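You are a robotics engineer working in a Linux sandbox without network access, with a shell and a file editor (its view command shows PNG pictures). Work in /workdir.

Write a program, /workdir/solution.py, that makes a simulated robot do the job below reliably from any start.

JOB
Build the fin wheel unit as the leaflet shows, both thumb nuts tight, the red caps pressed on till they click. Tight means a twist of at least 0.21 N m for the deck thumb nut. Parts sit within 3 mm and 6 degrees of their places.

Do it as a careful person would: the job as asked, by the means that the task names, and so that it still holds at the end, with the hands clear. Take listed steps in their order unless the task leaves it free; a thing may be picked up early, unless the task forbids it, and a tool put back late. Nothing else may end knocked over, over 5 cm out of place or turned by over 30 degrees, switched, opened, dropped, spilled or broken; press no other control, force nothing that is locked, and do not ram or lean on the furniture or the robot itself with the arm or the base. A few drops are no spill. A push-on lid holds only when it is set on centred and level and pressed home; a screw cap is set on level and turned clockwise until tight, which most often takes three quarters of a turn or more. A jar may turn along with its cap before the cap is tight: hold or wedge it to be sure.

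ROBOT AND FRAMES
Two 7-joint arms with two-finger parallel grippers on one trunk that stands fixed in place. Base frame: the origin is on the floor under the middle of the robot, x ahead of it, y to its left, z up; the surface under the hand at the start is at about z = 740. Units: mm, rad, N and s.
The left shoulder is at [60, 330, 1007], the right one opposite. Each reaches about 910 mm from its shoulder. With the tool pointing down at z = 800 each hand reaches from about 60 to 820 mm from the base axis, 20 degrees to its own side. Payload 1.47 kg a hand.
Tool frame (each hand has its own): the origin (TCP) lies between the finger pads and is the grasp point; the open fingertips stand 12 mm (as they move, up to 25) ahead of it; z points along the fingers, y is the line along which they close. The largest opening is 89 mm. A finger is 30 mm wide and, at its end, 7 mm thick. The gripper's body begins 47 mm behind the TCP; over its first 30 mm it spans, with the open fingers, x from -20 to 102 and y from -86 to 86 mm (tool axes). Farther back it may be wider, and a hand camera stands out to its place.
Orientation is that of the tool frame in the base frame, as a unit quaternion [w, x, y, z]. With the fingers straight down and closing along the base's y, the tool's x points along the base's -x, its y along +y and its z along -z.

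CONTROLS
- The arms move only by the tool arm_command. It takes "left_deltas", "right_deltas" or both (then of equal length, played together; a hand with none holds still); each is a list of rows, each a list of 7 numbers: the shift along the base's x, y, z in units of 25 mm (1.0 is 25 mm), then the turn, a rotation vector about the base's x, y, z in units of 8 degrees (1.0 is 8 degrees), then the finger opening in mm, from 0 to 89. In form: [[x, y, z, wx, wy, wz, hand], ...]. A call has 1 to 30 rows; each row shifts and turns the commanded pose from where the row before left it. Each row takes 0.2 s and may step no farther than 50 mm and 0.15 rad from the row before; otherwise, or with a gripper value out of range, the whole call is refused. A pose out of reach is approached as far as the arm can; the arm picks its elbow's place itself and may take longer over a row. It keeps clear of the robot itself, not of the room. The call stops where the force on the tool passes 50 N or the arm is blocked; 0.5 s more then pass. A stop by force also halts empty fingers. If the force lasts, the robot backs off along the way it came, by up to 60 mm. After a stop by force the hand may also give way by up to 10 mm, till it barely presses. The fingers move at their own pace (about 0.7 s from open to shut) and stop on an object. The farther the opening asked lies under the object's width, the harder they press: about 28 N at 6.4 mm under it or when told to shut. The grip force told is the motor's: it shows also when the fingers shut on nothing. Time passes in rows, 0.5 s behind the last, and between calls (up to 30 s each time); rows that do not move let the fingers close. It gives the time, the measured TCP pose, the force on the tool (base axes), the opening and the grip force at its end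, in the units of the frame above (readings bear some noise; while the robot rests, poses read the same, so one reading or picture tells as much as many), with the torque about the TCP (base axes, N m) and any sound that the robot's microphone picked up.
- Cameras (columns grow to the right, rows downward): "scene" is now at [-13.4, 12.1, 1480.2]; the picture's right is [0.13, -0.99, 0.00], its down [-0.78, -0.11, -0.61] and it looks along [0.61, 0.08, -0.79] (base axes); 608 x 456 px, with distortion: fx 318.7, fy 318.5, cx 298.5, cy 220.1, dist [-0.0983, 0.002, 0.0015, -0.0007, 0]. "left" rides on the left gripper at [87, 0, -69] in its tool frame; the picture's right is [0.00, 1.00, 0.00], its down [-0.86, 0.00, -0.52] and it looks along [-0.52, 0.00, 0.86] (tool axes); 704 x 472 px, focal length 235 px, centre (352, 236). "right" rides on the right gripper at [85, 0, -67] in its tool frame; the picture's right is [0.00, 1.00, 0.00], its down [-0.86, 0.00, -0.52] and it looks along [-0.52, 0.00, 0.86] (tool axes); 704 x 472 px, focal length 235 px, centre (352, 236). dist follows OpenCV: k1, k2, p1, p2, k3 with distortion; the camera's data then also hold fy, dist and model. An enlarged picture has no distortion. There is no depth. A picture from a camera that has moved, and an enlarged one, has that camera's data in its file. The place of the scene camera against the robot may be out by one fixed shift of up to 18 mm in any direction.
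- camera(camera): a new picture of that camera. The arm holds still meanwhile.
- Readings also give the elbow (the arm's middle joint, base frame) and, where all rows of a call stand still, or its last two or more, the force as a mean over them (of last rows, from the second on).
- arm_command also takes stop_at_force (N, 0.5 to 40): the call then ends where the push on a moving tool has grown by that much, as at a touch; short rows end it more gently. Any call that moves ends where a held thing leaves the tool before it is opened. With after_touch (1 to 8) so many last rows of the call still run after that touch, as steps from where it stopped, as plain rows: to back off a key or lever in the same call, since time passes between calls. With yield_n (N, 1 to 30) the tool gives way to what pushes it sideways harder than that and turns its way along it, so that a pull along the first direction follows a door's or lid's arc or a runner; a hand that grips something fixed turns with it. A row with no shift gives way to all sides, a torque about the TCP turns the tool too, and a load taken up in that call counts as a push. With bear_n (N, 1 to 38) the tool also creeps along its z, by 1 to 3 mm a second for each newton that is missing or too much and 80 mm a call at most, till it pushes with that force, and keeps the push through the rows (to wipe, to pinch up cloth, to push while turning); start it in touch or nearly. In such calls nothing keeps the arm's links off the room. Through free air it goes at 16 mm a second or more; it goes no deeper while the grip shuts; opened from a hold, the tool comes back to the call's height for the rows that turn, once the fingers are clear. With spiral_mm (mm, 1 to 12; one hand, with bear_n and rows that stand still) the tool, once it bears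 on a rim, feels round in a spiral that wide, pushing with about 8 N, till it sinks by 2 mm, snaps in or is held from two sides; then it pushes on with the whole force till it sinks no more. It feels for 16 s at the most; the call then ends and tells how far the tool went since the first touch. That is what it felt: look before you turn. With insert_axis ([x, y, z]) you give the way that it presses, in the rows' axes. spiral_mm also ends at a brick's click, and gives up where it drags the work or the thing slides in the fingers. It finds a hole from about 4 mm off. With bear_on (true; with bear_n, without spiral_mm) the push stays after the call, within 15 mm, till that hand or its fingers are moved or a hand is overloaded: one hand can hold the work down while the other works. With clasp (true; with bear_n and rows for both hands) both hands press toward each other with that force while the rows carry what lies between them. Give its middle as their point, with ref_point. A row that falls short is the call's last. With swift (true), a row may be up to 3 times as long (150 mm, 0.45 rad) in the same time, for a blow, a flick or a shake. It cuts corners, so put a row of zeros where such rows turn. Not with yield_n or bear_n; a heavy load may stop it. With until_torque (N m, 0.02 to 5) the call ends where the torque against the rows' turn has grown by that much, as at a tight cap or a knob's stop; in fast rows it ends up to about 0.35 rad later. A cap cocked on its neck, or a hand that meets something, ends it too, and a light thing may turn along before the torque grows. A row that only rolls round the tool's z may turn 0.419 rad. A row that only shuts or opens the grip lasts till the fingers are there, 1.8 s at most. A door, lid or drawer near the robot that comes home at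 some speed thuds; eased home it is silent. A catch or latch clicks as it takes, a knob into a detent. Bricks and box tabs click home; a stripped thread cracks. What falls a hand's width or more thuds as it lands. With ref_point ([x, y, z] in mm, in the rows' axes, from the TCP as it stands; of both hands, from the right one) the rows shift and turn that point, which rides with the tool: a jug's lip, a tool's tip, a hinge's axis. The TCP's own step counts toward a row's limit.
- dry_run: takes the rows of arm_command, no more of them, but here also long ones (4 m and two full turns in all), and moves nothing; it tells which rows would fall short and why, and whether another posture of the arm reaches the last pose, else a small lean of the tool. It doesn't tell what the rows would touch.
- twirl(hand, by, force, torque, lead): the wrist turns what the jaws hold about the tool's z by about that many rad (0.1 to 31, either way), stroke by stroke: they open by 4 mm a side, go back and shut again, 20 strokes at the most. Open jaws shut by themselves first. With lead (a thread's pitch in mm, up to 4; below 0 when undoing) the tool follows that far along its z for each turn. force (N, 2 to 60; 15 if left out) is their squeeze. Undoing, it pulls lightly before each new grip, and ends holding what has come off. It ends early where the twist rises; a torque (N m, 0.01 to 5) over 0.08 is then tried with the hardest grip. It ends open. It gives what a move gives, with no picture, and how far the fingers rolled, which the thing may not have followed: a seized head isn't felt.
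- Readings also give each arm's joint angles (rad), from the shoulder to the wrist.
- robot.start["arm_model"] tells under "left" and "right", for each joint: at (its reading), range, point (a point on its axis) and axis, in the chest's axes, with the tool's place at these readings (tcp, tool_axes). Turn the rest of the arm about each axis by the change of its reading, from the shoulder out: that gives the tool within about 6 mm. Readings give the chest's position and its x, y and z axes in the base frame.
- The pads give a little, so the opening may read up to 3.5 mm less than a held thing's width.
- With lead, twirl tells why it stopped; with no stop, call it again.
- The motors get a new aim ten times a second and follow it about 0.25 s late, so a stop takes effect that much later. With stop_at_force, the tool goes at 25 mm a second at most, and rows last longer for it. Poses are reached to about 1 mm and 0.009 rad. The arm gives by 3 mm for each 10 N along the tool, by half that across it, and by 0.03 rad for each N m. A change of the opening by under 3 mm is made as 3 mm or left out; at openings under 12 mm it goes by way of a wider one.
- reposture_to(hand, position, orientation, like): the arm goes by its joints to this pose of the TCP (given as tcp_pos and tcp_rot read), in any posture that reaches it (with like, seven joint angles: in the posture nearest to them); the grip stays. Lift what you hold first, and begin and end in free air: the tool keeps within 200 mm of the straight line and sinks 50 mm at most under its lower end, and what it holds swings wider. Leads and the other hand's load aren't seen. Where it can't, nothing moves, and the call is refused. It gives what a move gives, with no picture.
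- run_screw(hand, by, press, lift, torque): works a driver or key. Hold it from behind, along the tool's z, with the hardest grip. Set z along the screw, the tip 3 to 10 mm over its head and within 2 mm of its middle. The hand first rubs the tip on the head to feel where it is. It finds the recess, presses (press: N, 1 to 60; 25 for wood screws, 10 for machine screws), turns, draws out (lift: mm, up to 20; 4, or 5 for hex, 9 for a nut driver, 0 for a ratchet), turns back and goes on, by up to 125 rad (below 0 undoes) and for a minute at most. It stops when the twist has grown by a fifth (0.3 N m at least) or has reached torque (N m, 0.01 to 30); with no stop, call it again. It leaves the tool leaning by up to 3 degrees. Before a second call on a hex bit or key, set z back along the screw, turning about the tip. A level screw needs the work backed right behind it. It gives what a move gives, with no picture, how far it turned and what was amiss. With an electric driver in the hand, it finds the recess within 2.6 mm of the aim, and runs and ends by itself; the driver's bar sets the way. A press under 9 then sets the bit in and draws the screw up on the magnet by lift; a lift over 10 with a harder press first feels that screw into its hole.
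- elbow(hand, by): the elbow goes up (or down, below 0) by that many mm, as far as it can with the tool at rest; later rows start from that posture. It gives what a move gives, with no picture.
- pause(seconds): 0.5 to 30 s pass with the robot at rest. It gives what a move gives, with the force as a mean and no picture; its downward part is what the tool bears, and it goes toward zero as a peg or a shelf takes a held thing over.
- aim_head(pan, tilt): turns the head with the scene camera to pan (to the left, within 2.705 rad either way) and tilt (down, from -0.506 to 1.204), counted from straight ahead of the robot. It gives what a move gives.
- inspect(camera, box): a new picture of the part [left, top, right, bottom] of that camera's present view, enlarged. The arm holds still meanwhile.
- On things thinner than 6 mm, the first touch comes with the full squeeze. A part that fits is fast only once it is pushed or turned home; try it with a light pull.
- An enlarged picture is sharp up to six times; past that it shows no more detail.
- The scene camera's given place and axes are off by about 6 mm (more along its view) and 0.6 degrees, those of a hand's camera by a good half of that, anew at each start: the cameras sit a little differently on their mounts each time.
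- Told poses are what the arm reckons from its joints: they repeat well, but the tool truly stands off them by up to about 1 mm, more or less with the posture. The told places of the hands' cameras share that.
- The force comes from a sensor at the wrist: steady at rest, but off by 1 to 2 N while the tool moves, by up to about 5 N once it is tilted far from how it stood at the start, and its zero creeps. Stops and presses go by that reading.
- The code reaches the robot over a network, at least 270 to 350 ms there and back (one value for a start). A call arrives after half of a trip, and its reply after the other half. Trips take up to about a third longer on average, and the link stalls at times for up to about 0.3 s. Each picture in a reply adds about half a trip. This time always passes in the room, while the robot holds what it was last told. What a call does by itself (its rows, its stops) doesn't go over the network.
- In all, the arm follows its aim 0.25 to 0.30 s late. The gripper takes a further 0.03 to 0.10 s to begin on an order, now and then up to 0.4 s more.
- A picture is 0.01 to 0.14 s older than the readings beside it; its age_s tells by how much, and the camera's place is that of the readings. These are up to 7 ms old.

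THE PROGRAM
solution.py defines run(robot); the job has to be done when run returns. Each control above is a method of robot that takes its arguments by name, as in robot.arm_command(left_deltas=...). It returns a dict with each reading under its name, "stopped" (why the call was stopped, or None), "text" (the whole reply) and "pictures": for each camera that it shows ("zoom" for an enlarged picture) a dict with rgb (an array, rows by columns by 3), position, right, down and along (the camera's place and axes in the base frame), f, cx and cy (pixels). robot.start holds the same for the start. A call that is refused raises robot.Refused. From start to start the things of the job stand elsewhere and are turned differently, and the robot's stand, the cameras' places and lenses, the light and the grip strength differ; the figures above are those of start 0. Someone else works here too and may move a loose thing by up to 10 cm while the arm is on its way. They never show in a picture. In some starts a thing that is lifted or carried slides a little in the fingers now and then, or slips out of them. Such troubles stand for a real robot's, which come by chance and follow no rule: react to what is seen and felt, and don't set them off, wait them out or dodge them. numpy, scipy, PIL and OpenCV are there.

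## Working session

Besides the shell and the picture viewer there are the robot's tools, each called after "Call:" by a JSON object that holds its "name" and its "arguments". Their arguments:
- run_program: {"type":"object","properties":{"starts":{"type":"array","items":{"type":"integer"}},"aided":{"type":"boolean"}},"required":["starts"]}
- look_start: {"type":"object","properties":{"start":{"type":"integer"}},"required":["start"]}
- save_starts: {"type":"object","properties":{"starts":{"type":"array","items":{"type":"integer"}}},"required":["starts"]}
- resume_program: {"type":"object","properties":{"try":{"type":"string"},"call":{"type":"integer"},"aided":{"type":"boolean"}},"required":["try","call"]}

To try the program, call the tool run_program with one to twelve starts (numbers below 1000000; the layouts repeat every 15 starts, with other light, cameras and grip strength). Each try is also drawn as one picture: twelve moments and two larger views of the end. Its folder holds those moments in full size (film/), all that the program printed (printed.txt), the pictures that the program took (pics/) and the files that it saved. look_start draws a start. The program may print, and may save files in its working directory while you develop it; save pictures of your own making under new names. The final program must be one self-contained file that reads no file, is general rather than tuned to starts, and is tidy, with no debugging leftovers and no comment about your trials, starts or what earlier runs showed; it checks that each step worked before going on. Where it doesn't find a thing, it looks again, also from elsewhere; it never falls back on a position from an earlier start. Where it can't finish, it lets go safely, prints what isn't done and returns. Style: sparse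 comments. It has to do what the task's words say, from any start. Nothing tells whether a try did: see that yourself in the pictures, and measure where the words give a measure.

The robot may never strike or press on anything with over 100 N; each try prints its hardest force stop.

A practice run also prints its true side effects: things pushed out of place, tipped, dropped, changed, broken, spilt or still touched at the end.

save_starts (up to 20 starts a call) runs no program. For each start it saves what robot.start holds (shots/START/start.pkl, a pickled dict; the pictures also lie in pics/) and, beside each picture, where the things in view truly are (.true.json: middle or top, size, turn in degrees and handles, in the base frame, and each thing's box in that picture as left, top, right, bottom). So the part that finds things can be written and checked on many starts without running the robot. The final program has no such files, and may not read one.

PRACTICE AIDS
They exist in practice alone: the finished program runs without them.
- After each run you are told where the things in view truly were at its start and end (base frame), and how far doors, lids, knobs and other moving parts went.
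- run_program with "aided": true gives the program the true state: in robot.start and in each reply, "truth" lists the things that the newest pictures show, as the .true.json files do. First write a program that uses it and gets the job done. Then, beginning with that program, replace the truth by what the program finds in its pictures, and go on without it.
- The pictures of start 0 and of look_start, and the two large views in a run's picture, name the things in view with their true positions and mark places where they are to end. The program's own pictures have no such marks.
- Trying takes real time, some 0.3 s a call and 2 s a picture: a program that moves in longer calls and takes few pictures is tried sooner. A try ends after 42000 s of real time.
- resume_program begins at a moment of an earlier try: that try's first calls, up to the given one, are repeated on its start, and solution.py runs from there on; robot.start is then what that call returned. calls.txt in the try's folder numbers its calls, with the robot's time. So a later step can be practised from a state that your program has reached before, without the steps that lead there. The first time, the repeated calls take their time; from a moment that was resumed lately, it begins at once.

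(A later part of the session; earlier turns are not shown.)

View /workdir/dev/o.png

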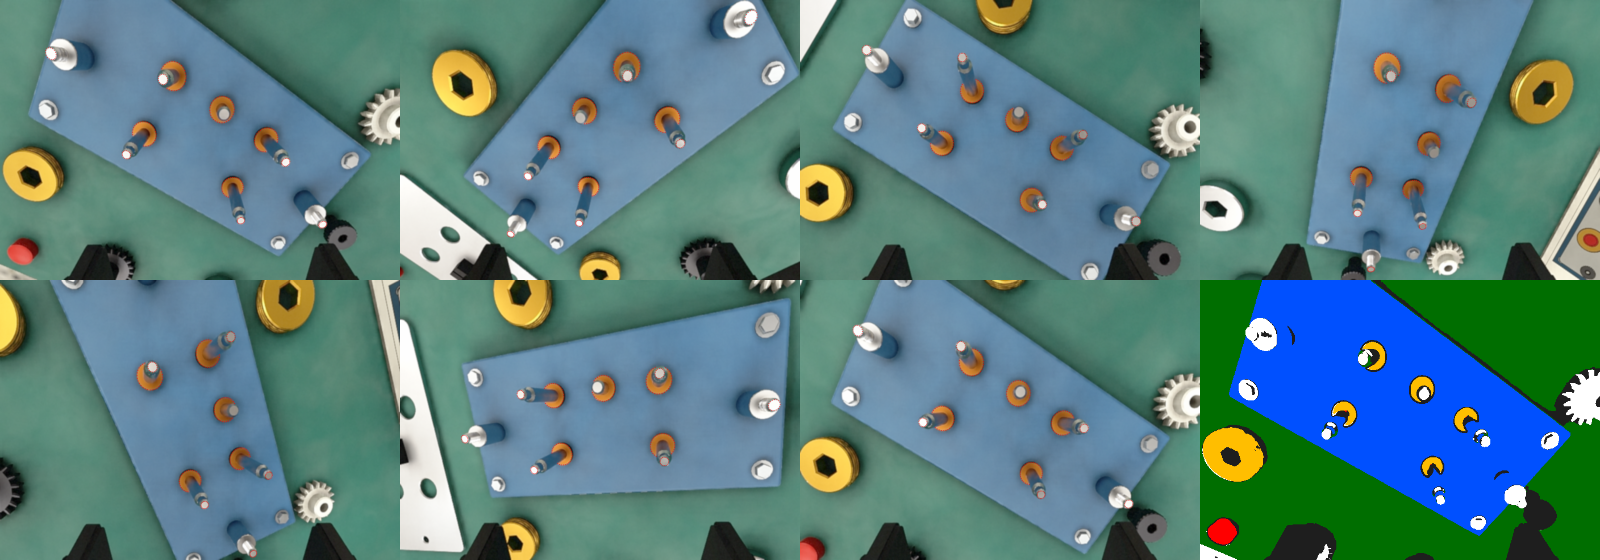

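```bash
cd /workdir && wc -l src/*.py solution.py && cat dev/t34.py && grep -n "def calibrate" -A95 src/b_vision.py
```

```text
    63 src/a_head.py
   167 src/b_shapes.py
   552 src/b_vision.py
   199 src/c_arm.py
   168 src/d_plan.py
   610 src/e_job.py
  1731 solution.py
  3490 total
exec(open('/workdir/dev/common.py').read())
fs=sorted(glob.glob('/workdir/runs/047_start1029/pics/*zoom*.png'))
P=[loadpic(f) for f in fs]
hv=[View(p,np.zeros(6)) for p in P[:3]]
base=Map(hv,(400,-500),(950,500)).base(); print('head',base.pos,base.yaw,base.fit)
L=[View(p,np.zeros(6)) for p in P[3:7]]
m,base,g=calibrate(L,base,np.zeros(6),(50,50,.7,10)); print('left',m,base.pos,base.yaw,g)
R=[View(p,np.zeros(6)) for p in P[7:]]
ims=[]
for v in R:
    guess=Map([v],base.pos[:2]-(140,200),base.pos[:2]+(140,200)).base()
    if not guess: print('no guess'); ims.append(cv2.resize(classim(v),(400,280))); continue
    a=refine(v,guess,(10,10,20,0,0,5),reaches=(5,4,3)); b=refine(v,a,(10,10,20,1,1,5),reaches=(3,2,1,.6))
    print(guess.pos,round(guess.yaw),round(guess.fit,2),'|',a.pos,round(a.fit,2),'|',b.pos,round(b.yaw,1),round(b.fit,2))
    ims.append(cv2.resize(overlay(v,[b]),(400,280),interpolation=cv2.INTER_AREA))
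m,b2,g=calibrate(R,base,np.zeros(6),(50,50,.7,10)); print('right',m[:3],m[3:]*1000,b2.pos,b2.yaw,g)
ims.append(cv2.resize(classim(R[0]),(400,280)))
sheet(ims,4,'dev/o.png')
521:def calibrate(views, base, mount, base_freedom):
522-    """The camera's mount and the base's pose that agree with all the views, and the share of edges that fit."""
523-    matched = []
524-    for view in views:
525-        view.correct(mount)
526-        guess = Map([view], base.pos[:2] - (140, 200), base.pos[:2] + (140, 200)).base()
527-        if guess:
528-            guess = refine(view, guess, (10, 10, 20, 0, 0, 5), reaches=(5, 4, 3))
529-            guess = refine(view, guess, (10, 10, 20, 1, 1, 5), reaches=(3, 2, 1, 0.6))
530-            if guess.fit > 0.45:
531-                matched.append((view, match_edges(view, guess, 0.6)))
532-    if not matched:
533-        return mount, base, 0
534-    freedom = np.array([8, 8, 12, 0.008, 0.008, 0.008, *base_freedom])
535-
536-    def moved(x):
537-        change = x * freedom
538-        for view, _ in matched:
539-            view.correct(change[:6])
540-        return change[:6], Part(BASE, base.pos + change[6:9], spin(change[9]) @ base.axes)
541-
542-    def errors(x):
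543-        part = moved(x)[1]
544-        return np.concatenate([misfit(view, part, m) for view, m in matched])
545-
546-    weights = np.concatenate([m[3] for _, m in matched]) / 30
547-    x = settle(errors, weights, np.zeros(10), (20, 5, 2, 1, 0.6, 0.4, 0.4, 0.4))
548-    mount, base = moved(x)
549-    good = sum(np.median(abs(misfit(view, base, m))[m[3] > 0.5]) < max(0.4, 0.6 / view.scale(base.pos))
550-               for view, m in matched)
551-    return mount, base, good
552-
```

```bash
cd /workdir && ls runs/047_start1024 && cat runs/047_start1024/printed.txt | head -40 && wc -l runs/047_start1024/calls.txt
```

```text
calls.txt
film
film.png
pics
printed.txt
solution.py
Looking again: the idler gear is not where it was seen
Looking again: the thumb nut slipped out
Looking again: the thumb nut slipped out
The nut holds against 0.28 N m.
Looking again: no thumb nut is in sight
Looking again: no thumb nut is in sight
Looking again: no thumb nut is in sight
Looking again: no thumb nut is in sight
Looking again: no thumb nut is in sight
Looking again: no thumb nut is in sight
Looking again: no thumb nut is in sight
Looking again: no thumb nut is in sight
Stopped: the thumb nut could not be fitted
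Not fitted: thumb nut, pulling wheel, pulling wheel, sealing wheel, sealing wheel, wheel cap, wheel cap, wheel cap, wheel cap
1764 runs/047_start1024/calls.txt
```

```bash
cd /workdir && cat src/e_job.py
```

```text
# ---------------------------------------------------------------- the job

INSIDE_X = 650.0
ATTEMPTS = 8
CAP_FORCE, NUT_PITCH = 41.0, 1.25
STEPS = ([(IDLER, IDLER_PIN, COLLAR_Z)] + [(GEAR, c, COLLAR_Z) for c in SHAFTS] + [(PLATE, (0, 0), POST_Z)]
         + [(NUT, c, NUT_Z) for c in POSTS]
         + [(GREY_WHEEL, c, WHEEL_Z) for c in SHAFTS if c[1] > 0]
         + [(GOLD_WHEEL, c, WHEEL_Z) for c in SHAFTS if c[1] < 0] + [(CAP, c, CAP_Z) for c in SHAFTS])
PIN_TOP = {IDLER: IDLER_PIN_Z, NUT: STUD_Z}
RESTS_HIGH = {NUT: 7.3, CAP: 2.0}     # above its seat, before it is screwed or pressed home


class Job:
    def __init__(self, robot):
        self.robot = robot
        self.arms = [Arm(robot, "left"), Arm(robot, "right")]
        self.head_mount = np.zeros(6)
        self.base = self.table = self.outside = None
        self.built, self.loose = [], []     # in the unit's frame; in the base frame
        self.failed_grips = []

    # ---- looking

    def zoom(self, camera, centre, half):
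        reply = self.robot.inspect(camera=camera, box=[int(round(b)) for b in (*(centre - half), *(centre + half))])
        dbg_truth(reply)  #dbg
        return reply["pictures"]["zoom"]

    def look(self, arm, middle, radius):
        """An enlarged picture of a ball round a point, from the hand's camera."""
        pos, axes = arm.camera()
        local = (middle - pos) @ axes
        lens = self.robot.start["pictures"][arm.side]
        size = np.array(lens["rgb"].shape[1::-1])
        depth = max(local[2], 30.0)
        half = size / 2 * np.clip(2.2 * radius * lens["f"] * np.linalg.norm(local) / depth ** 2 / size[1], 0.2, 0.98)
        centre = np.clip(lens["f"] * local[:2] / depth + (lens["cx"], lens["cy"]), half, size - half)
        return View(self.zoom(arm.side, centre, half), arm.mount, (arm.pos, arm.axes, arm.width))

    def head_views(self, points, half=(112, 84)):
        self.use(None)
        for arm in self.arms:
            dbg('  parked', arm.side, arm.joints)  #dbg
            if abs(arm.joints[1]) > 0.35:
                arm.untwist()
        self.robot.aim_head(pan=0.0, tilt=0.85)
        wide = View(self.robot.camera(camera="scene")["pictures"]["scene"], self.head_mount)
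        centres = np.clip(wide.project(np.array(points, float)), half, wide.size - half)
        return [View(self.zoom("scene", centre, half), self.head_mount) for centre in centres]

    def find_base(self):
        """Finds the base and adjusts all three cameras on its pins."""
        for half in ((112, 84), (160, 120), (280, 210)):
            views = self.head_views([(650, y, TABLE_Z) for y in (0, 300, -300)], half)
            self.base = Map(views, (400, -500), (950, 500)).base()
            if self.base:
                break
        else:
            raise Trouble("the base is not in sight")
        for arm in self.arms:
            self.use(arm)
            seen = []
            for roll, more in ((0, 0), (75, 0), (0, 25), (-75, 0), (-40, 15), (40, 15), (0, 12)):
                arm.move(*arm.viewpoint(self.base.point(35 * UP), roll, more))
                seen.append(self.look(arm, self.base.point(35 * UP), 95))
                if len(seen) >= 4:
                    mount, base, good = calibrate(seen, self.base, arm.mount, (50, 50, 0.7, 10))
                    dbg('cal', arm.side, mount, base.pos, round(base.yaw, 2), good)  #dbg
                    if good >= 4:
                        break
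            if good < 3:
                raise Trouble("the base's pins can't be made out")
            arm.mount, arm.base, self.base = mount, base, base
        self.head_mount = calibrate(views[:1], self.base, self.head_mount, (0, 0, 0, 0))[0]

    def needed(self):
        return [shape for shape, _, _ in STEPS[len(self.built):]]

    def missing(self, shape, parts):
        return self.needed().count(shape) > sum(part.shape is shape for part in parts)

    def parts_in(self, views):
        """A map of the table from these views, and the loose parts on it."""
        middle = self.base.pos[:2]
        table = Map(views, middle - (330, 720), middle + (400, 720), self.fixtures(self.base))
        if self.outside is None:
            self.outside = table.surroundings(self.base)
        free = ~table.grown(self.outside, 8) & ~table.near(self.base, 4)
        plate = table.plate(~self.outside & ~table.near(self.base, 0)) if PLATE in self.needed() else None
        if plate:
            free &= ~table.near(plate, 10)
        return table, table.small_parts(free, [s for s in SMALL_PARTS if s in self.needed()]) + [plate] * bool(plate)

    def survey(self):
        """Lists the loose parts from the head's camera; those that the unit hides are remembered."""
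        views = self.head_views([(650, self.base.pos[1] + y, TABLE_Z) for y in (0, 380, -380)])
        self.table, found = self.parts_in(views)
        unseen = self.table.grown(self.table.seen(8) < 0.5, 14) & ~self.table.near(self.base, 0)
        hidden = [p for p in self.loose if unseen[self.table.cell(p.pos)] and all(f.gap(p.pos) > 8 for f in found)]
        self.loose = found + [Part(p.shape, p.pos, p.axes, 0.7) for p in hidden]
        dbg('survey', ' '.join('%s:%d,%d' % (p.shape.name[:3], *p.pos[:2]) for p in self.loose), len(hidden))  #dbg

    def traces(self, views, shape, known):
        beyond = self.table.grown(self.outside, 20)
        return [Trace(view, shape, known, lambda points: beyond[self.table.cell(points)]) for view in views]

    def nearest_arm(self, target):
        arm = min(self.arms, key=lambda a: apart(a.shoulder, target) + 100 * a.parked)
        self.use(arm)
        arm.opening = OPEN
        return arm

    def overviews(self):
        """The head's last views of the table, then views from the hands."""
        yield self.table.views
        for x, y in ((0, 0), (130, 0), (40, 300), (40, -300), (-170, 200), (-170, -200)):
            target = self.base.pos + (x, y, 0)
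            arm = self.nearest_arm(target)
            self.travel(arm, *arm.viewpoint(target + 70 * UP, 0, 15))
            yield [self.look(arm, target, 300)]

    def suspects(self, shape, known):
        """Spots that have this shape's colour and are no known thing. A wheel may not show on the plate."""
        cells = np.dstack([self.table.xy, np.full(self.table.xy.shape[:2], TABLE_Z + 10)])
        for k, views in enumerate(self.overviews()):
            support = np.max([trace.support(cells) for trace in self.traces(views, shape, known)], axis=0)
            support[self.outside] = 0
            for _ in range(3):
                spot = cells[np.unravel_index(support.argmax(), support.shape)]
                dbg('  suspect', spot, round(support.max(), 2))  #dbg
                if support.max() < 0.1:
                    break
                yield spot
                support[np.linalg.norm(cells - spot, axis=-1) < 50] = 0
            if k == 0 and shape in WHEELS:
                yield from (self.base.point((0, y, 0)) for y in (60, -60))

    def examine(self, shape, spot, known):
        """Looks at a spot from three sides. Gives the part that lies there, or None."""
        arm, views = self.nearest_arm(spot), []
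        on_unit = self.base.gap(at_height(spot, TABLE_Z)) < 10
        for x, y, tilt in ((-20, 170, 5), (90, 0, 0) if spot[0] < 680 else (-170, 0, 40), (-20, -170, 5)):
            arm.opening = 0.0 if y else OPEN
            self.travel(arm, *arm.viewpoint(np.array([min(spot[0] + x, 780), spot[1] + y, TABLE_Z + 50]), 0, tilt))
            views.append(self.look(arm, at_height(spot, TABLE_Z + 20 + 35 * on_unit), 60 + shape.radius))
        part = None
        if on_unit and shape in WHEELS:
            part = search_edges(views, shape, at_height(spot, TABLE_Z + 76), (70, 75, 16, 50), known)
            dbg('  by edges', part.middle, round(lean_of(part.axes)), round(part.fit, 2), dbg_true(part))  #dbg
        if not (part and part.exact):
            part = locate_stray(self.traces(views, shape, known), spot, known)
        dbg('  examined', part.middle, 'lean', round(lean_of(part.axes)), 'to', round(heading(part.axes[:, 2])), round(part.bottom, 1), round(part.fit, 2), part.exact, dbg_true(part)); dbg_exam(self, views, shape, spot, known, part)  #dbg
        return part if part.fit > 0.35 else None

    def forget(self, part):
        self.loose = [p for p in self.loose if p is not part]

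    def fixtures(self, base):
        return [base] + [part.carried_by(base) for part in self.built]

    def room(self, without=None):
        things = self.fixtures(self.base) + [part for part in self.loose if part is not without]
        return Room(things, self.table, self.outside, self.base)

    def sight_unit(self, arm, view, near):
        """The base as this picture shows it; the near part may hide some of its pins."""
        if near.shape is PLATE:
            return arm.base
        edges = BASE.edges[BASE.edges[:, 2] > POST_Z * (PLATE not in self.needed())]
        guess = Part(Shape("unit", edges, BASE.solids), arm.base.pos, arm.base.axes)
        others = self.fixtures(arm.base)[1:] + [near]
        found = refine(view, guess, (0.7, 0.7, 0.2, 0, 0, 0.1), others=others, reaches=(1.5, 1, 0.6))
        dbg('  unit', found.pos - guess.pos, round(found.yaw - guess.yaw, 2), round(found.fit, 2), unhidden(view, guess, others).sum())  #dbg
        return Part(BASE, found.pos, found.axes) if found.fit > 0.5 else arm.base

    def sight_part(self, arm, part, within):
        """Places a loose part exactly, and from afar its neighbours too."""
        view = self.look(arm, part.middle, 60 + min(part.shape.radius, 25))
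        others = self.fixtures(arm.base)
        found = locate(view, part, within, others)
        dbg('  sight', found.shape.name, found.pos, round(found.yaw, 1), round(found.fit, 2), dbg_true(found))  #dbg
        dbg_keep('sight', view, found)  #dbg
        if found.fit < 0.45:
            dbg_pic(view, [found], others)  #dbg
            self.forget(part)
            raise Trouble(f"the {part.shape.name} is not where it was seen")
        part.pos, part.axes, part.fit, part.exact = found.pos, found.axes, 1.0, True
        for other in self.loose:
            if not other.exact and other.gap(part.pos) < 70:
                better = locate(view, other, within, others)
                if better.fit > 0.6:
                    other.pos, other.axes = better.pos, better.axes

    def sight_held(self, arm, view):
        guess = arm.held.carried_by(arm)
        found = locate_held(view, guess, spin(heading(arm.axes[:, 1]) + 90))
        dbg('  held', (found.pos - guess.pos) @ spin(heading(arm.axes[:, 1]) + 90), round(lean_of(found.axes), 1), round(found.fit, 2), arm.width, dbg_true(found))  #dbg
        dbg_keep('held', view, guess)  #dbg
        arm.held = found.seen_from(arm)

    def sight_hexagon(self, place):
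        """The spin, in the unit, of the drive gear that takes a wheel."""
        arm = self.nearest_arm(self.base.pos)
        self.travel(arm, *arm.viewpoint(arm.base.point(at_height(place.pos, 60)), 0, 10))
        gear = Part(GEAR_TOP, arm.base.point(at_height(place.pos, COLLAR_Z)))
        found = locate(self.look(arm, gear.point(46 * UP), 20), gear, 1.5, freedom=(0.5, 0.5, 0.3, 0, 0, 5))
        dbg('  gear', found.pos - gear.pos, round(found.yaw, 1), round(found.fit, 2), dbg_true(Part(GEAR, found.pos, found.axes)))  #dbg
        return found.seen_from(arm.base).axes

    def sight_seat(self, arm, place):
        """The part on this place's pin, in the unit's frame, or None."""
        seat = place.carried_by(arm.base)
        view = self.look(arm, seat.point(UP * 10), 70)
        base = self.sight_unit(arm, view, seat)
        highest = PIN_TOP.get(place.shape, SHAFT_Z) - place.pos[2] + 2
        found = locate_on_pin(view, place.carried_by(base), self.fixtures(base)[1:], highest)
        dbg('  placed', found.seen_from(base).pos - place.pos, round(found.fit, 2), dbg_true(found)); dbg_keep('placed', view, found)  #dbg
        return found.seen_from(base) if found.fit > (0.3 if place.shape is CAP else 0.45) else None

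    # ---- moving

    def park(self, arm):
        self.travel(arm, np.array([400.0, arm.sign * 610, 960]), tool_axes(arm.sign * 40))
        if arm.twisted():
            arm.untwist()

    def use(self, chosen):
        """Parks the arms but the chosen one."""
        for arm in self.arms:
            if not arm.parked and (arm is not chosen or arm.twisted()):
                self.park(arm)
            arm.parked = arm is not chosen

    def travel(self, arm, pos, axes):
        """Goes to a pose at carrying height, turning only well in front of the leaflet."""
        if apart(arm.pos, pos) > 40 or not arm.is_at(arm.pos, axes, 1, 40):
            for p, a in ((arm.aim, arm.aim_axes), (pos, axes)):
                if p[0] > INSIDE_X + 10:
                    arm.move([INSIDE_X, p[1], p[2]], a)
        arm.move(pos, axes)

    def approach(self, arm, pos, axes):
        """Travels to a pose that has to be reached."""
        self.travel(arm, pos, axes)
        if not arm.is_at(pos, axes, 3, 1.5):
            if arm.twisted():
                self.park(arm)
            arm.trust_reading(1.0)
            self.travel(arm, pos, axes)
        self.check_arrival(arm, pos, axes)

    def check_arrival(self, arm, pos, axes):
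        if not arm.is_at(pos, axes, 3, 1.5):
            arm.reach -= 5
            raise Trouble(f"the {arm.side} arm falls short")

    def rise(self, arm, height=CARRY_Z):
        lowest = (arm.aim + hand_points(arm.width) @ arm.axes.T)[:, 2].min()
        if arm.held:
            lowest = min(lowest, arm.held.carried_by(arm).bottom)
        if lowest < height - 2:
            arm.shift(UP * (height - lowest), step=15)

    def lower(self, arm, pos, axes, step, force):
        """Goes down through what should be free air."""
        if arm.move(pos, axes, step, stop_at_force=force):
            raise Trouble("the hand met something")
        self.check_arrival(arm, pos, axes)

    def hover(self, grip):
        self.use(grip.arm)
        grip.arm.opening = grip.part.shape.grip + 2 * PLAY
        pos, axes = grip_pose(grip.part, grip.yaw, grip.tilt)
        self.approach(grip.arm, pos + UP * max(CARRY_Z - grip.part.pos[2], grip.part.shape.height + 10), axes)

    def take(self, grip):
        arm, part = grip.arm, grip.part
        self.hover(grip)
        self.forget(part)
        pos, axes = grip_pose(part, grip.yaw, grip.tilt)
        above = part.axes[:, 2] * (part.shape.height - part.shape.tips + 8)
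        self.lower(arm, pos + above, axes, 8, 8)
        self.sight_part(arm, part, 3)
        pos, axes = grip_pose(part, grip.yaw, grip.tilt)
        arm.move(pos + above, axes, step=5)
        self.lower(arm, pos, axes, 3, 6)
        arm.fingers(0)
        dbg('  shut', arm.width, arm.pos - pos, arm.force, np.round(arm.joints[:3], 1))  #dbg
        if not -4.5 < arm.width - part.shape.grip < 2:
            arm.fingers(part.shape.grip + 2 * PLAY)
< truncated lines 292-294 >
...ddle[1]
        arm.source = part if part.pos[2] < TABLE_Z + 5 else None

    def pose_for(self, arm, part):
        """The tool's pose that has the held part in this pose."""
        axes = part.axes @ arm.held.axes.T
        return part.pos - axes @ arm.held.pos, axes

    def bring(self, arm, seat):
        """Carries the held part over its seat and looks at it there."""
        self.rise(arm)
        pos, axes = self.pose_for(arm, seat)
        self.approach(arm, pos + UP * (CARRY_Z - seat.pos[2]), axes)
        view = self.look(arm, at_height(seat.pos, CARRY_Z - 25), 85)
        self.sight_held(arm, view)
        return view

    def short_of(self, arm, seat):
        return arm.held.carried_by(arm).pos[2] - seat.pos[2]

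    def insert(self, arm, seat):
        """Lowers the held part over its pin till it rests. Where it catches, it is wiggled under a light push."""
        rest = RESTS_HIGH.get(seat.shape, 0)
        pos, axes = self.pose_for(arm, seat)
        above = pos + UP * (TABLE_Z + PIN_TOP.get(seat.shape, SHAFT_Z) + 4 - seat.pos[2])
        arm.move(above + 4 * UP, axes, step=5)
        self.check_arrival(arm, above + 4 * UP, axes)
        zero, caught = arm.force, 0
        for _ in range(25):
            before, load = self.short_of(arm, seat), arm.force - zero
            if not caught:
                arm.shift(-UP * (before - rest + 4), step=2, stop_at_force=6)
            else:
                side = 0.15 * at_height(load, 0) - UP * np.clip((13 - load[2]) / 2, -2, 3)
                swing = np.radians(min(caught, 5)) * UP
                stir = [min(0.15 * (caught - 1), 0.8) * spin(45 * k)[0] for k in range(8)]
                arm.send([(side / 8 + d, k * swing) for d, k in zip(stir, (1, 1, -1, -1, -1, -1, 1, 1))],
                         ref_point=list(arm.held.carried_by(arm).pos - arm.pos))
            dbg('  push', caught, round(self.short_of(arm, seat), 1), (arm.pos - pos)[:2], arm.force - zero)  #dbg
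            if self.short_of(arm, seat) < rest + 1.2:
                return
            freed = caught and (arm.force - zero)[2] < 2 and before - self.short_of(arm, seat) > 1.5
            caught = 0 if freed else caught + 1
            if caught > 9:
                break
        raise Trouble(f"the {seat.shape.name} does not go in")

    def let_go(self, arm):
        """Takes the push off the held part, opens the hand and lifts it clear."""
        if np.linalg.norm(arm.aim - arm.pos) > 2:
            arm.move(arm.pos, step=3)
        opening, arm.held = arm.held.shape.grip + 2 * PLAY, None
        arm.fingers(opening)
        self.rise(arm)

    def tighten(self, arm, seat):
        """Screws the held nut down. The less twist the pads can pass on, the more slow strokes follow."""
        home = self.pose_for(arm, seat)[0]
        arm.move(arm.pos - UP, step=3)
        arm.held = None
        for _ in range(7):
            if arm.twirl(by=31, force=15, torque=NUT_TORQUE, lead=NUT_PITCH) or arm.pos[2] < home[2] - 3:
                break
        twists = []
        for strokes in range(1, 8):
            twists += arm.wring()
            if np.median(twists) + STROKE_GAIN * strokes >= NUT_TORQUE:
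                break
        self.rise(arm)
        if max(twists) < TIGHT / 2:
            raise Trouble("the nut did not come tight")
        if max(twists) < TIGHT:
            print(f"The pads slip on the nut at {max(twists):.2f} N m, so its tightness is not confirmed.")
        else:
            print(f"The nut holds against {max(twists):.2f} N m.")

    def press(self, arm, seat):
        """Presses a cap with the shut fingertips till it clicks."""
        yaw = heading(arm.aim_axes[:, 1]) + 90
        tilt = next((t for t in TILTS if arm.spare_reach(seat.pos + 70 * UP, tool_axes(yaw, t)) > 8), TILTS[-1])
        axes, tips = tool_axes(yaw, tilt), (-13 * bool(tilt), 0, tip_ahead(0))
        arm.opening = 0.0
        arm.move(seat.pos + UP * (CAP.height + 12) - axes @ tips, axes, step=10)
        zero = arm.force
        arm.shift(-16 * UP, step=2, stop_at_force=5)
        for _ in range(20):
            load, height = arm.force - zero, arm.point(tips)[2] - seat.pos[2] - CAP.height
            if load[2] > (15 if arm.clicked else CAP_FORCE) or height < -4:
                break
            arm.shift(0.15 * at_height(load, 0) - UP * np.clip((CAP_FORCE + 3 - load[2]) / 4, 1.5, 5), step=1.5)
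        dbg('  press', _, height, arm.force - zero, arm.clicked)  #dbg
        arm.move(arm.pos + 12 * UP, step=5)
        arm.fingers(50)
        self.rise(arm)
        if not arm.clicked and abs(height) > 1.0:
            raise Trouble("the cap did not click")

    def set_down(self, arm, spot):
        self.bring(arm, spot)
        pos, axes = self.pose_for(arm, spot)
        self.lower(arm, pos + 12 * UP, axes, 8, 6)
        arm.move(pos - 5 * UP, axes, step=1, stop_at_force=4)
        dbg('  staged', self.short_of(arm, spot), arm.force)  #dbg
        self.let_go(arm)
        self.loose.append(Part(spot.shape, spot.pos, spot.axes, 1.0))

    def turn_over(self, plan):
        """Carries out a turnover. If the arm falls short of the new pose, the part goes back where it lay."""
        arm, (pos, axes) = plan.arm, plan.take
        self.use(arm)
        arm.opening, lifted = plan.opening, at_height(pos, max(CARRY_Z, pos[2]) + 40)
        self.approach(arm, lifted, axes)
        self.lower(arm, pos + 15 * UP, axes, 8, 6)
        self.lower(arm, pos, axes, 2, 5)
        arm.shut_gently()
        dbg('  shut', arm.width, plan.opening, arm.pos - pos, arm.force)  #dbg
        if arm.width < 6 or arm.shift(25 * UP, step=4, stop_at_force=15):
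            arm.fingers(plan.opening)
            raise Trouble("the fallen part does not come along")
        arm.move(lifted, step=15)
        try:
            self.approach(arm, at_height(plan.put[0], CARRY_Z + 40), plan.put[1])
            pos, axes = plan.put
        except Trouble:
            self.approach(arm, lifted, axes)
        if not arm.move(pos + 10 * UP, axes, 8, stop_at_force=6):
            arm.move(pos - 8 * UP, axes, 1, stop_at_force=3)
        dbg('  turned over', arm.pos - pos, arm.force, arm.width)  #dbg
        arm.move(arm.pos + UP, step=3)
        arm.fingers(plan.opening)
        self.rise(arm)

    # ---- deciding

    def choose(self, place):
        """The best grip on a part for this place, and the spot where it has to stop over, if any."""
        parts = [p for p in self.loose if p.shape is place.shape]
        if not parts:
            raise Trouble(f"no {place.shape.name} is in sight")
        seat, tilts = place.carried_by(self.base), (0,) if place.shape is NUT else TILTS
        grips = [plan_grip(self.room(p), self.arms, p, seat, tilts, place.exact and (p.exact or p.shape is PLATE))
                 for p in parts]
        if any(grips):
            return max(filter(None, grips), key=lambda g: g.score + 10 * g.part.fit + 2 * g.part.exact), None
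        for part in parts:
            room = self.room(part)
            for spot in room.free_spots(part)[:25]:
                grip = plan_grip(room, self.arms, part, spot, TILTS, False)
                if grip and plan_grip(room, self.arms, spot, seat, tilts, False):
                    return grip, spot
            self.forget(part)
        raise Trouble(f"no hand gets at the {place.shape.name}")

    def fetch(self, place):
        """Takes a part for this place, by way of a stopover if need be. Gives the grip."""
        for _ in range(6):
            grip, spot = self.choose(place)
            if not grip.part.exact:
                self.hover(grip)
                self.sight_part(grip.arm, grip.part, 11)
                continue
            dbg('STEP', len(self.built), place.shape.name, grip.arm.side, grip.tilt, round(grip.yaw), round(grip.turned), round(grip.score, 1), spot and spot.pos)  #dbg
            self.take(grip)
            if not spot:
                return grip
            self.set_down(grip.arm, Part(spot.shape, spot.pos, spin(grip.part.yaw + grip.turned)))
        raise Trouble(f"no grip suits the {place.shape.name}")

    def put_on(self, place):
        """Fetches a part and sets it on its pin. Gives the arm, which still holds it, and the seat."""
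        if place.shape in WHEELS:
            place.axes, place.exact = self.sight_hexagon(place), True
        grip = self.fetch(place)
        arm, yaw = grip.arm, grip.part.yaw + grip.turned
        seat = place.carried_by(arm.base)
        seat.axes = spin(yaw + wrap(seat.yaw - yaw, place.shape.period) if place.exact else yaw)
        view = self.bring(arm, seat)
        seat.pos = self.sight_unit(arm, view, arm.held.carried_by(arm)).point(place.pos)
        arm.clicked = False
        self.insert(arm, seat)
        return arm, seat

    def take_on_pin(self, place, found):
        """Grips a nut or a cap that rests on its pin. Gives the arm and the seat."""
        part = found.carried_by(self.base)
        grip = plan_grip(self.room(), self.arms, part, part, (0,) if place.shape is NUT else TILTS, False)
        if not grip:
            raise Trouble(f"no hand gets at the {place.shape.name}")
        self.take(grip)
        return grip.arm, Part(place.shape, at_height(part.pos, TABLE_Z + place.pos[2]))

    def look_at_pin(self, place):
        """Goes to see whether a part has stayed on this place's pin."""
        seat = place.carried_by(self.base)
        top = Part(place.shape, at_height(seat.pos, TABLE_Z + PIN_TOP.get(place.shape, SHAFT_Z)), seat.axes)
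        grip = plan_grip(self.room(), self.arms, top, top, TILTS, False)
        if not grip:
            raise Trouble(f"no hand gets at the {place.shape.name}'s place")
        self.hover(grip)
        return self.sight_seat(grip.arm, place)

    def retrieve(self, shape, trusted):
        """Finds a part that has fallen, moved or is hidden, and sees that it stands upright."""
        known = self.fixtures(self.base) + trusted
        part = next(filter(None, (self.examine(shape, spot, known) for spot in self.suspects(shape, known))), None)
        if not part:
            return
        self.loose = [p for p in self.loose if p in trusted or apart(p.pos, part.middle) > 40]
        for _ in range(6):
            lean, room = lean_of(part.axes), self.room()
            if lean < (1.5 if shape is PLATE else 8) and part.bottom < TABLE_Z + 4:
                self.loose.append(Part(shape, at_height(part.middle, TABLE_Z), spin(part.yaw), 1.0))
                return
            level = shape is PLATE or (part.exact and lean < 5)
            plan = not level and plan_turnover(room, self.arms, part, room.free_spots(part, 110), self.failed_grips)
            if not plan and (level or part.exact):
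                self.loose.append(Part(shape, part.pos, part.axes, 2.0))
                return
            if not plan:
                break
            dbg('TURNOVER', plan.arm.side, *[(round(heading(a[:, 1]) + 90), round(180 - lean_of(a))) for _, a in (plan.take, plan.put)], plan.result.middle, round(lean_of(plan.result.axes)))  #dbg
            self.failed_grips.append(plan.take[1][:, 1])
            self.turn_over(plan)
            self.failed_grips.clear()
            part = self.examine(shape, plan.result.middle, known)
            if not part:
                break
        raise Trouble(f"the {shape.name} is not yet upright")

    def recover(self, place):
        """Empties the hands and takes stock. Gives the part if it is found resting in its place."""
        for arm in self.arms:
            if arm.held:
                self.put_back(arm)
            self.rise(arm, CARRY_Z + 30)
        before = list(self.loose)
        self.survey()
        trusted = [p for p in self.loose if any(p.shape is b.shape and apart(p.pos, b.pos) < 12 for b in before)]
        if not self.missing(place.shape, trusted) and all(p in trusted for p in self.loose if p.shape is place.shape):
            return None
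        found = self.look_at_pin(place)
        if not found:
            self.retrieve(place.shape, trusted)
        elif found.pos[2] - place.pos[2] < RESTS_HIGH.get(place.shape, 0) + 3:
            return found
        else:
            self.loose.append(found.carried_by(self.base))
            self.loose[-1].fit = 2.0
        return None

    def put_back(self, arm):
        """Stands the held part where it came from, or else on a free spot."""
        part, room = arm.held.carried_by(arm), self.room()
        spots = room.free_spots(part)
        if arm.source and room.space(arm.source, arm.source.pos[None]) > 2:
            spots.insert(0, arm.source)
        for spot in spots:
            pose = self.pose_for(arm, spot)
            if room.reaches(arm, *pose, 5) and room.hand_gap(*pose, part.shape.grip + 2 * PLAY) > 0:
                self.use(arm)
                self.set_down(arm, spot)
                return
        raise Trouble(f"there is no room for the {part.shape.name}")

    def fit(self, place, resting):
        """Fits a part, or finishes one that rests in its place, and checks it."""
        if resting and place.shape not in RESTS_HIGH:
            return
        arm, seat = self.take_on_pin(place, resting) if resting else self.put_on(place)
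        if place.shape is NUT:
            self.tighten(arm, seat)
        else:
            self.let_go(arm)
        if place.shape is CAP:
            self.press(arm, seat)
        found = self.sight_seat(arm, place)
        if not found or found.pos[2] - place.pos[2] > 3:
            raise Trouble(f"the {place.shape.name} is not seen in its place")

    def step(self, place):
        for attempt in range(ATTEMPTS):
            try:
                self.fit(place, self.recover(place) if attempt else None)
                self.built.append(place)
                return
            except (Trouble, self.robot.Refused) as trouble:
                print("Looking again:", trouble)
                dbg('RETRY', trouble)  #dbg
        raise Trouble(f"the {place.shape.name} could not be fitted")

    def build(self):
        for arm in self.arms:
            arm.move([470, arm.sign * 380, 1000], tool_axes(arm.sign * 100))
        self.find_base()
        self.survey()
        for shape, centre, height in STEPS:
            self.step(Part(shape, at_height(centre, height), spin(90), exact=shape is PLATE))

    def withdraw(self):
        """Puts down what is still held and takes the hands away."""
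        for arm in self.arms:
            self.rise(arm)
            if arm.held:
                self.put_back(arm)
        self.use(None)


def run(robot):
    job = Job(robot)
    for task in (job.build, job.withdraw):
        try:
            task()
        except (Trouble, robot.Refused) as trouble:
            print("Stopped:", trouble)
            dbg('GAVE UP', trouble)  #dbg
    left = [shape.name for shape in job.needed()]
    print("Not fitted: " + ", ".join(left) if left else "The fin wheel unit is built.")
```

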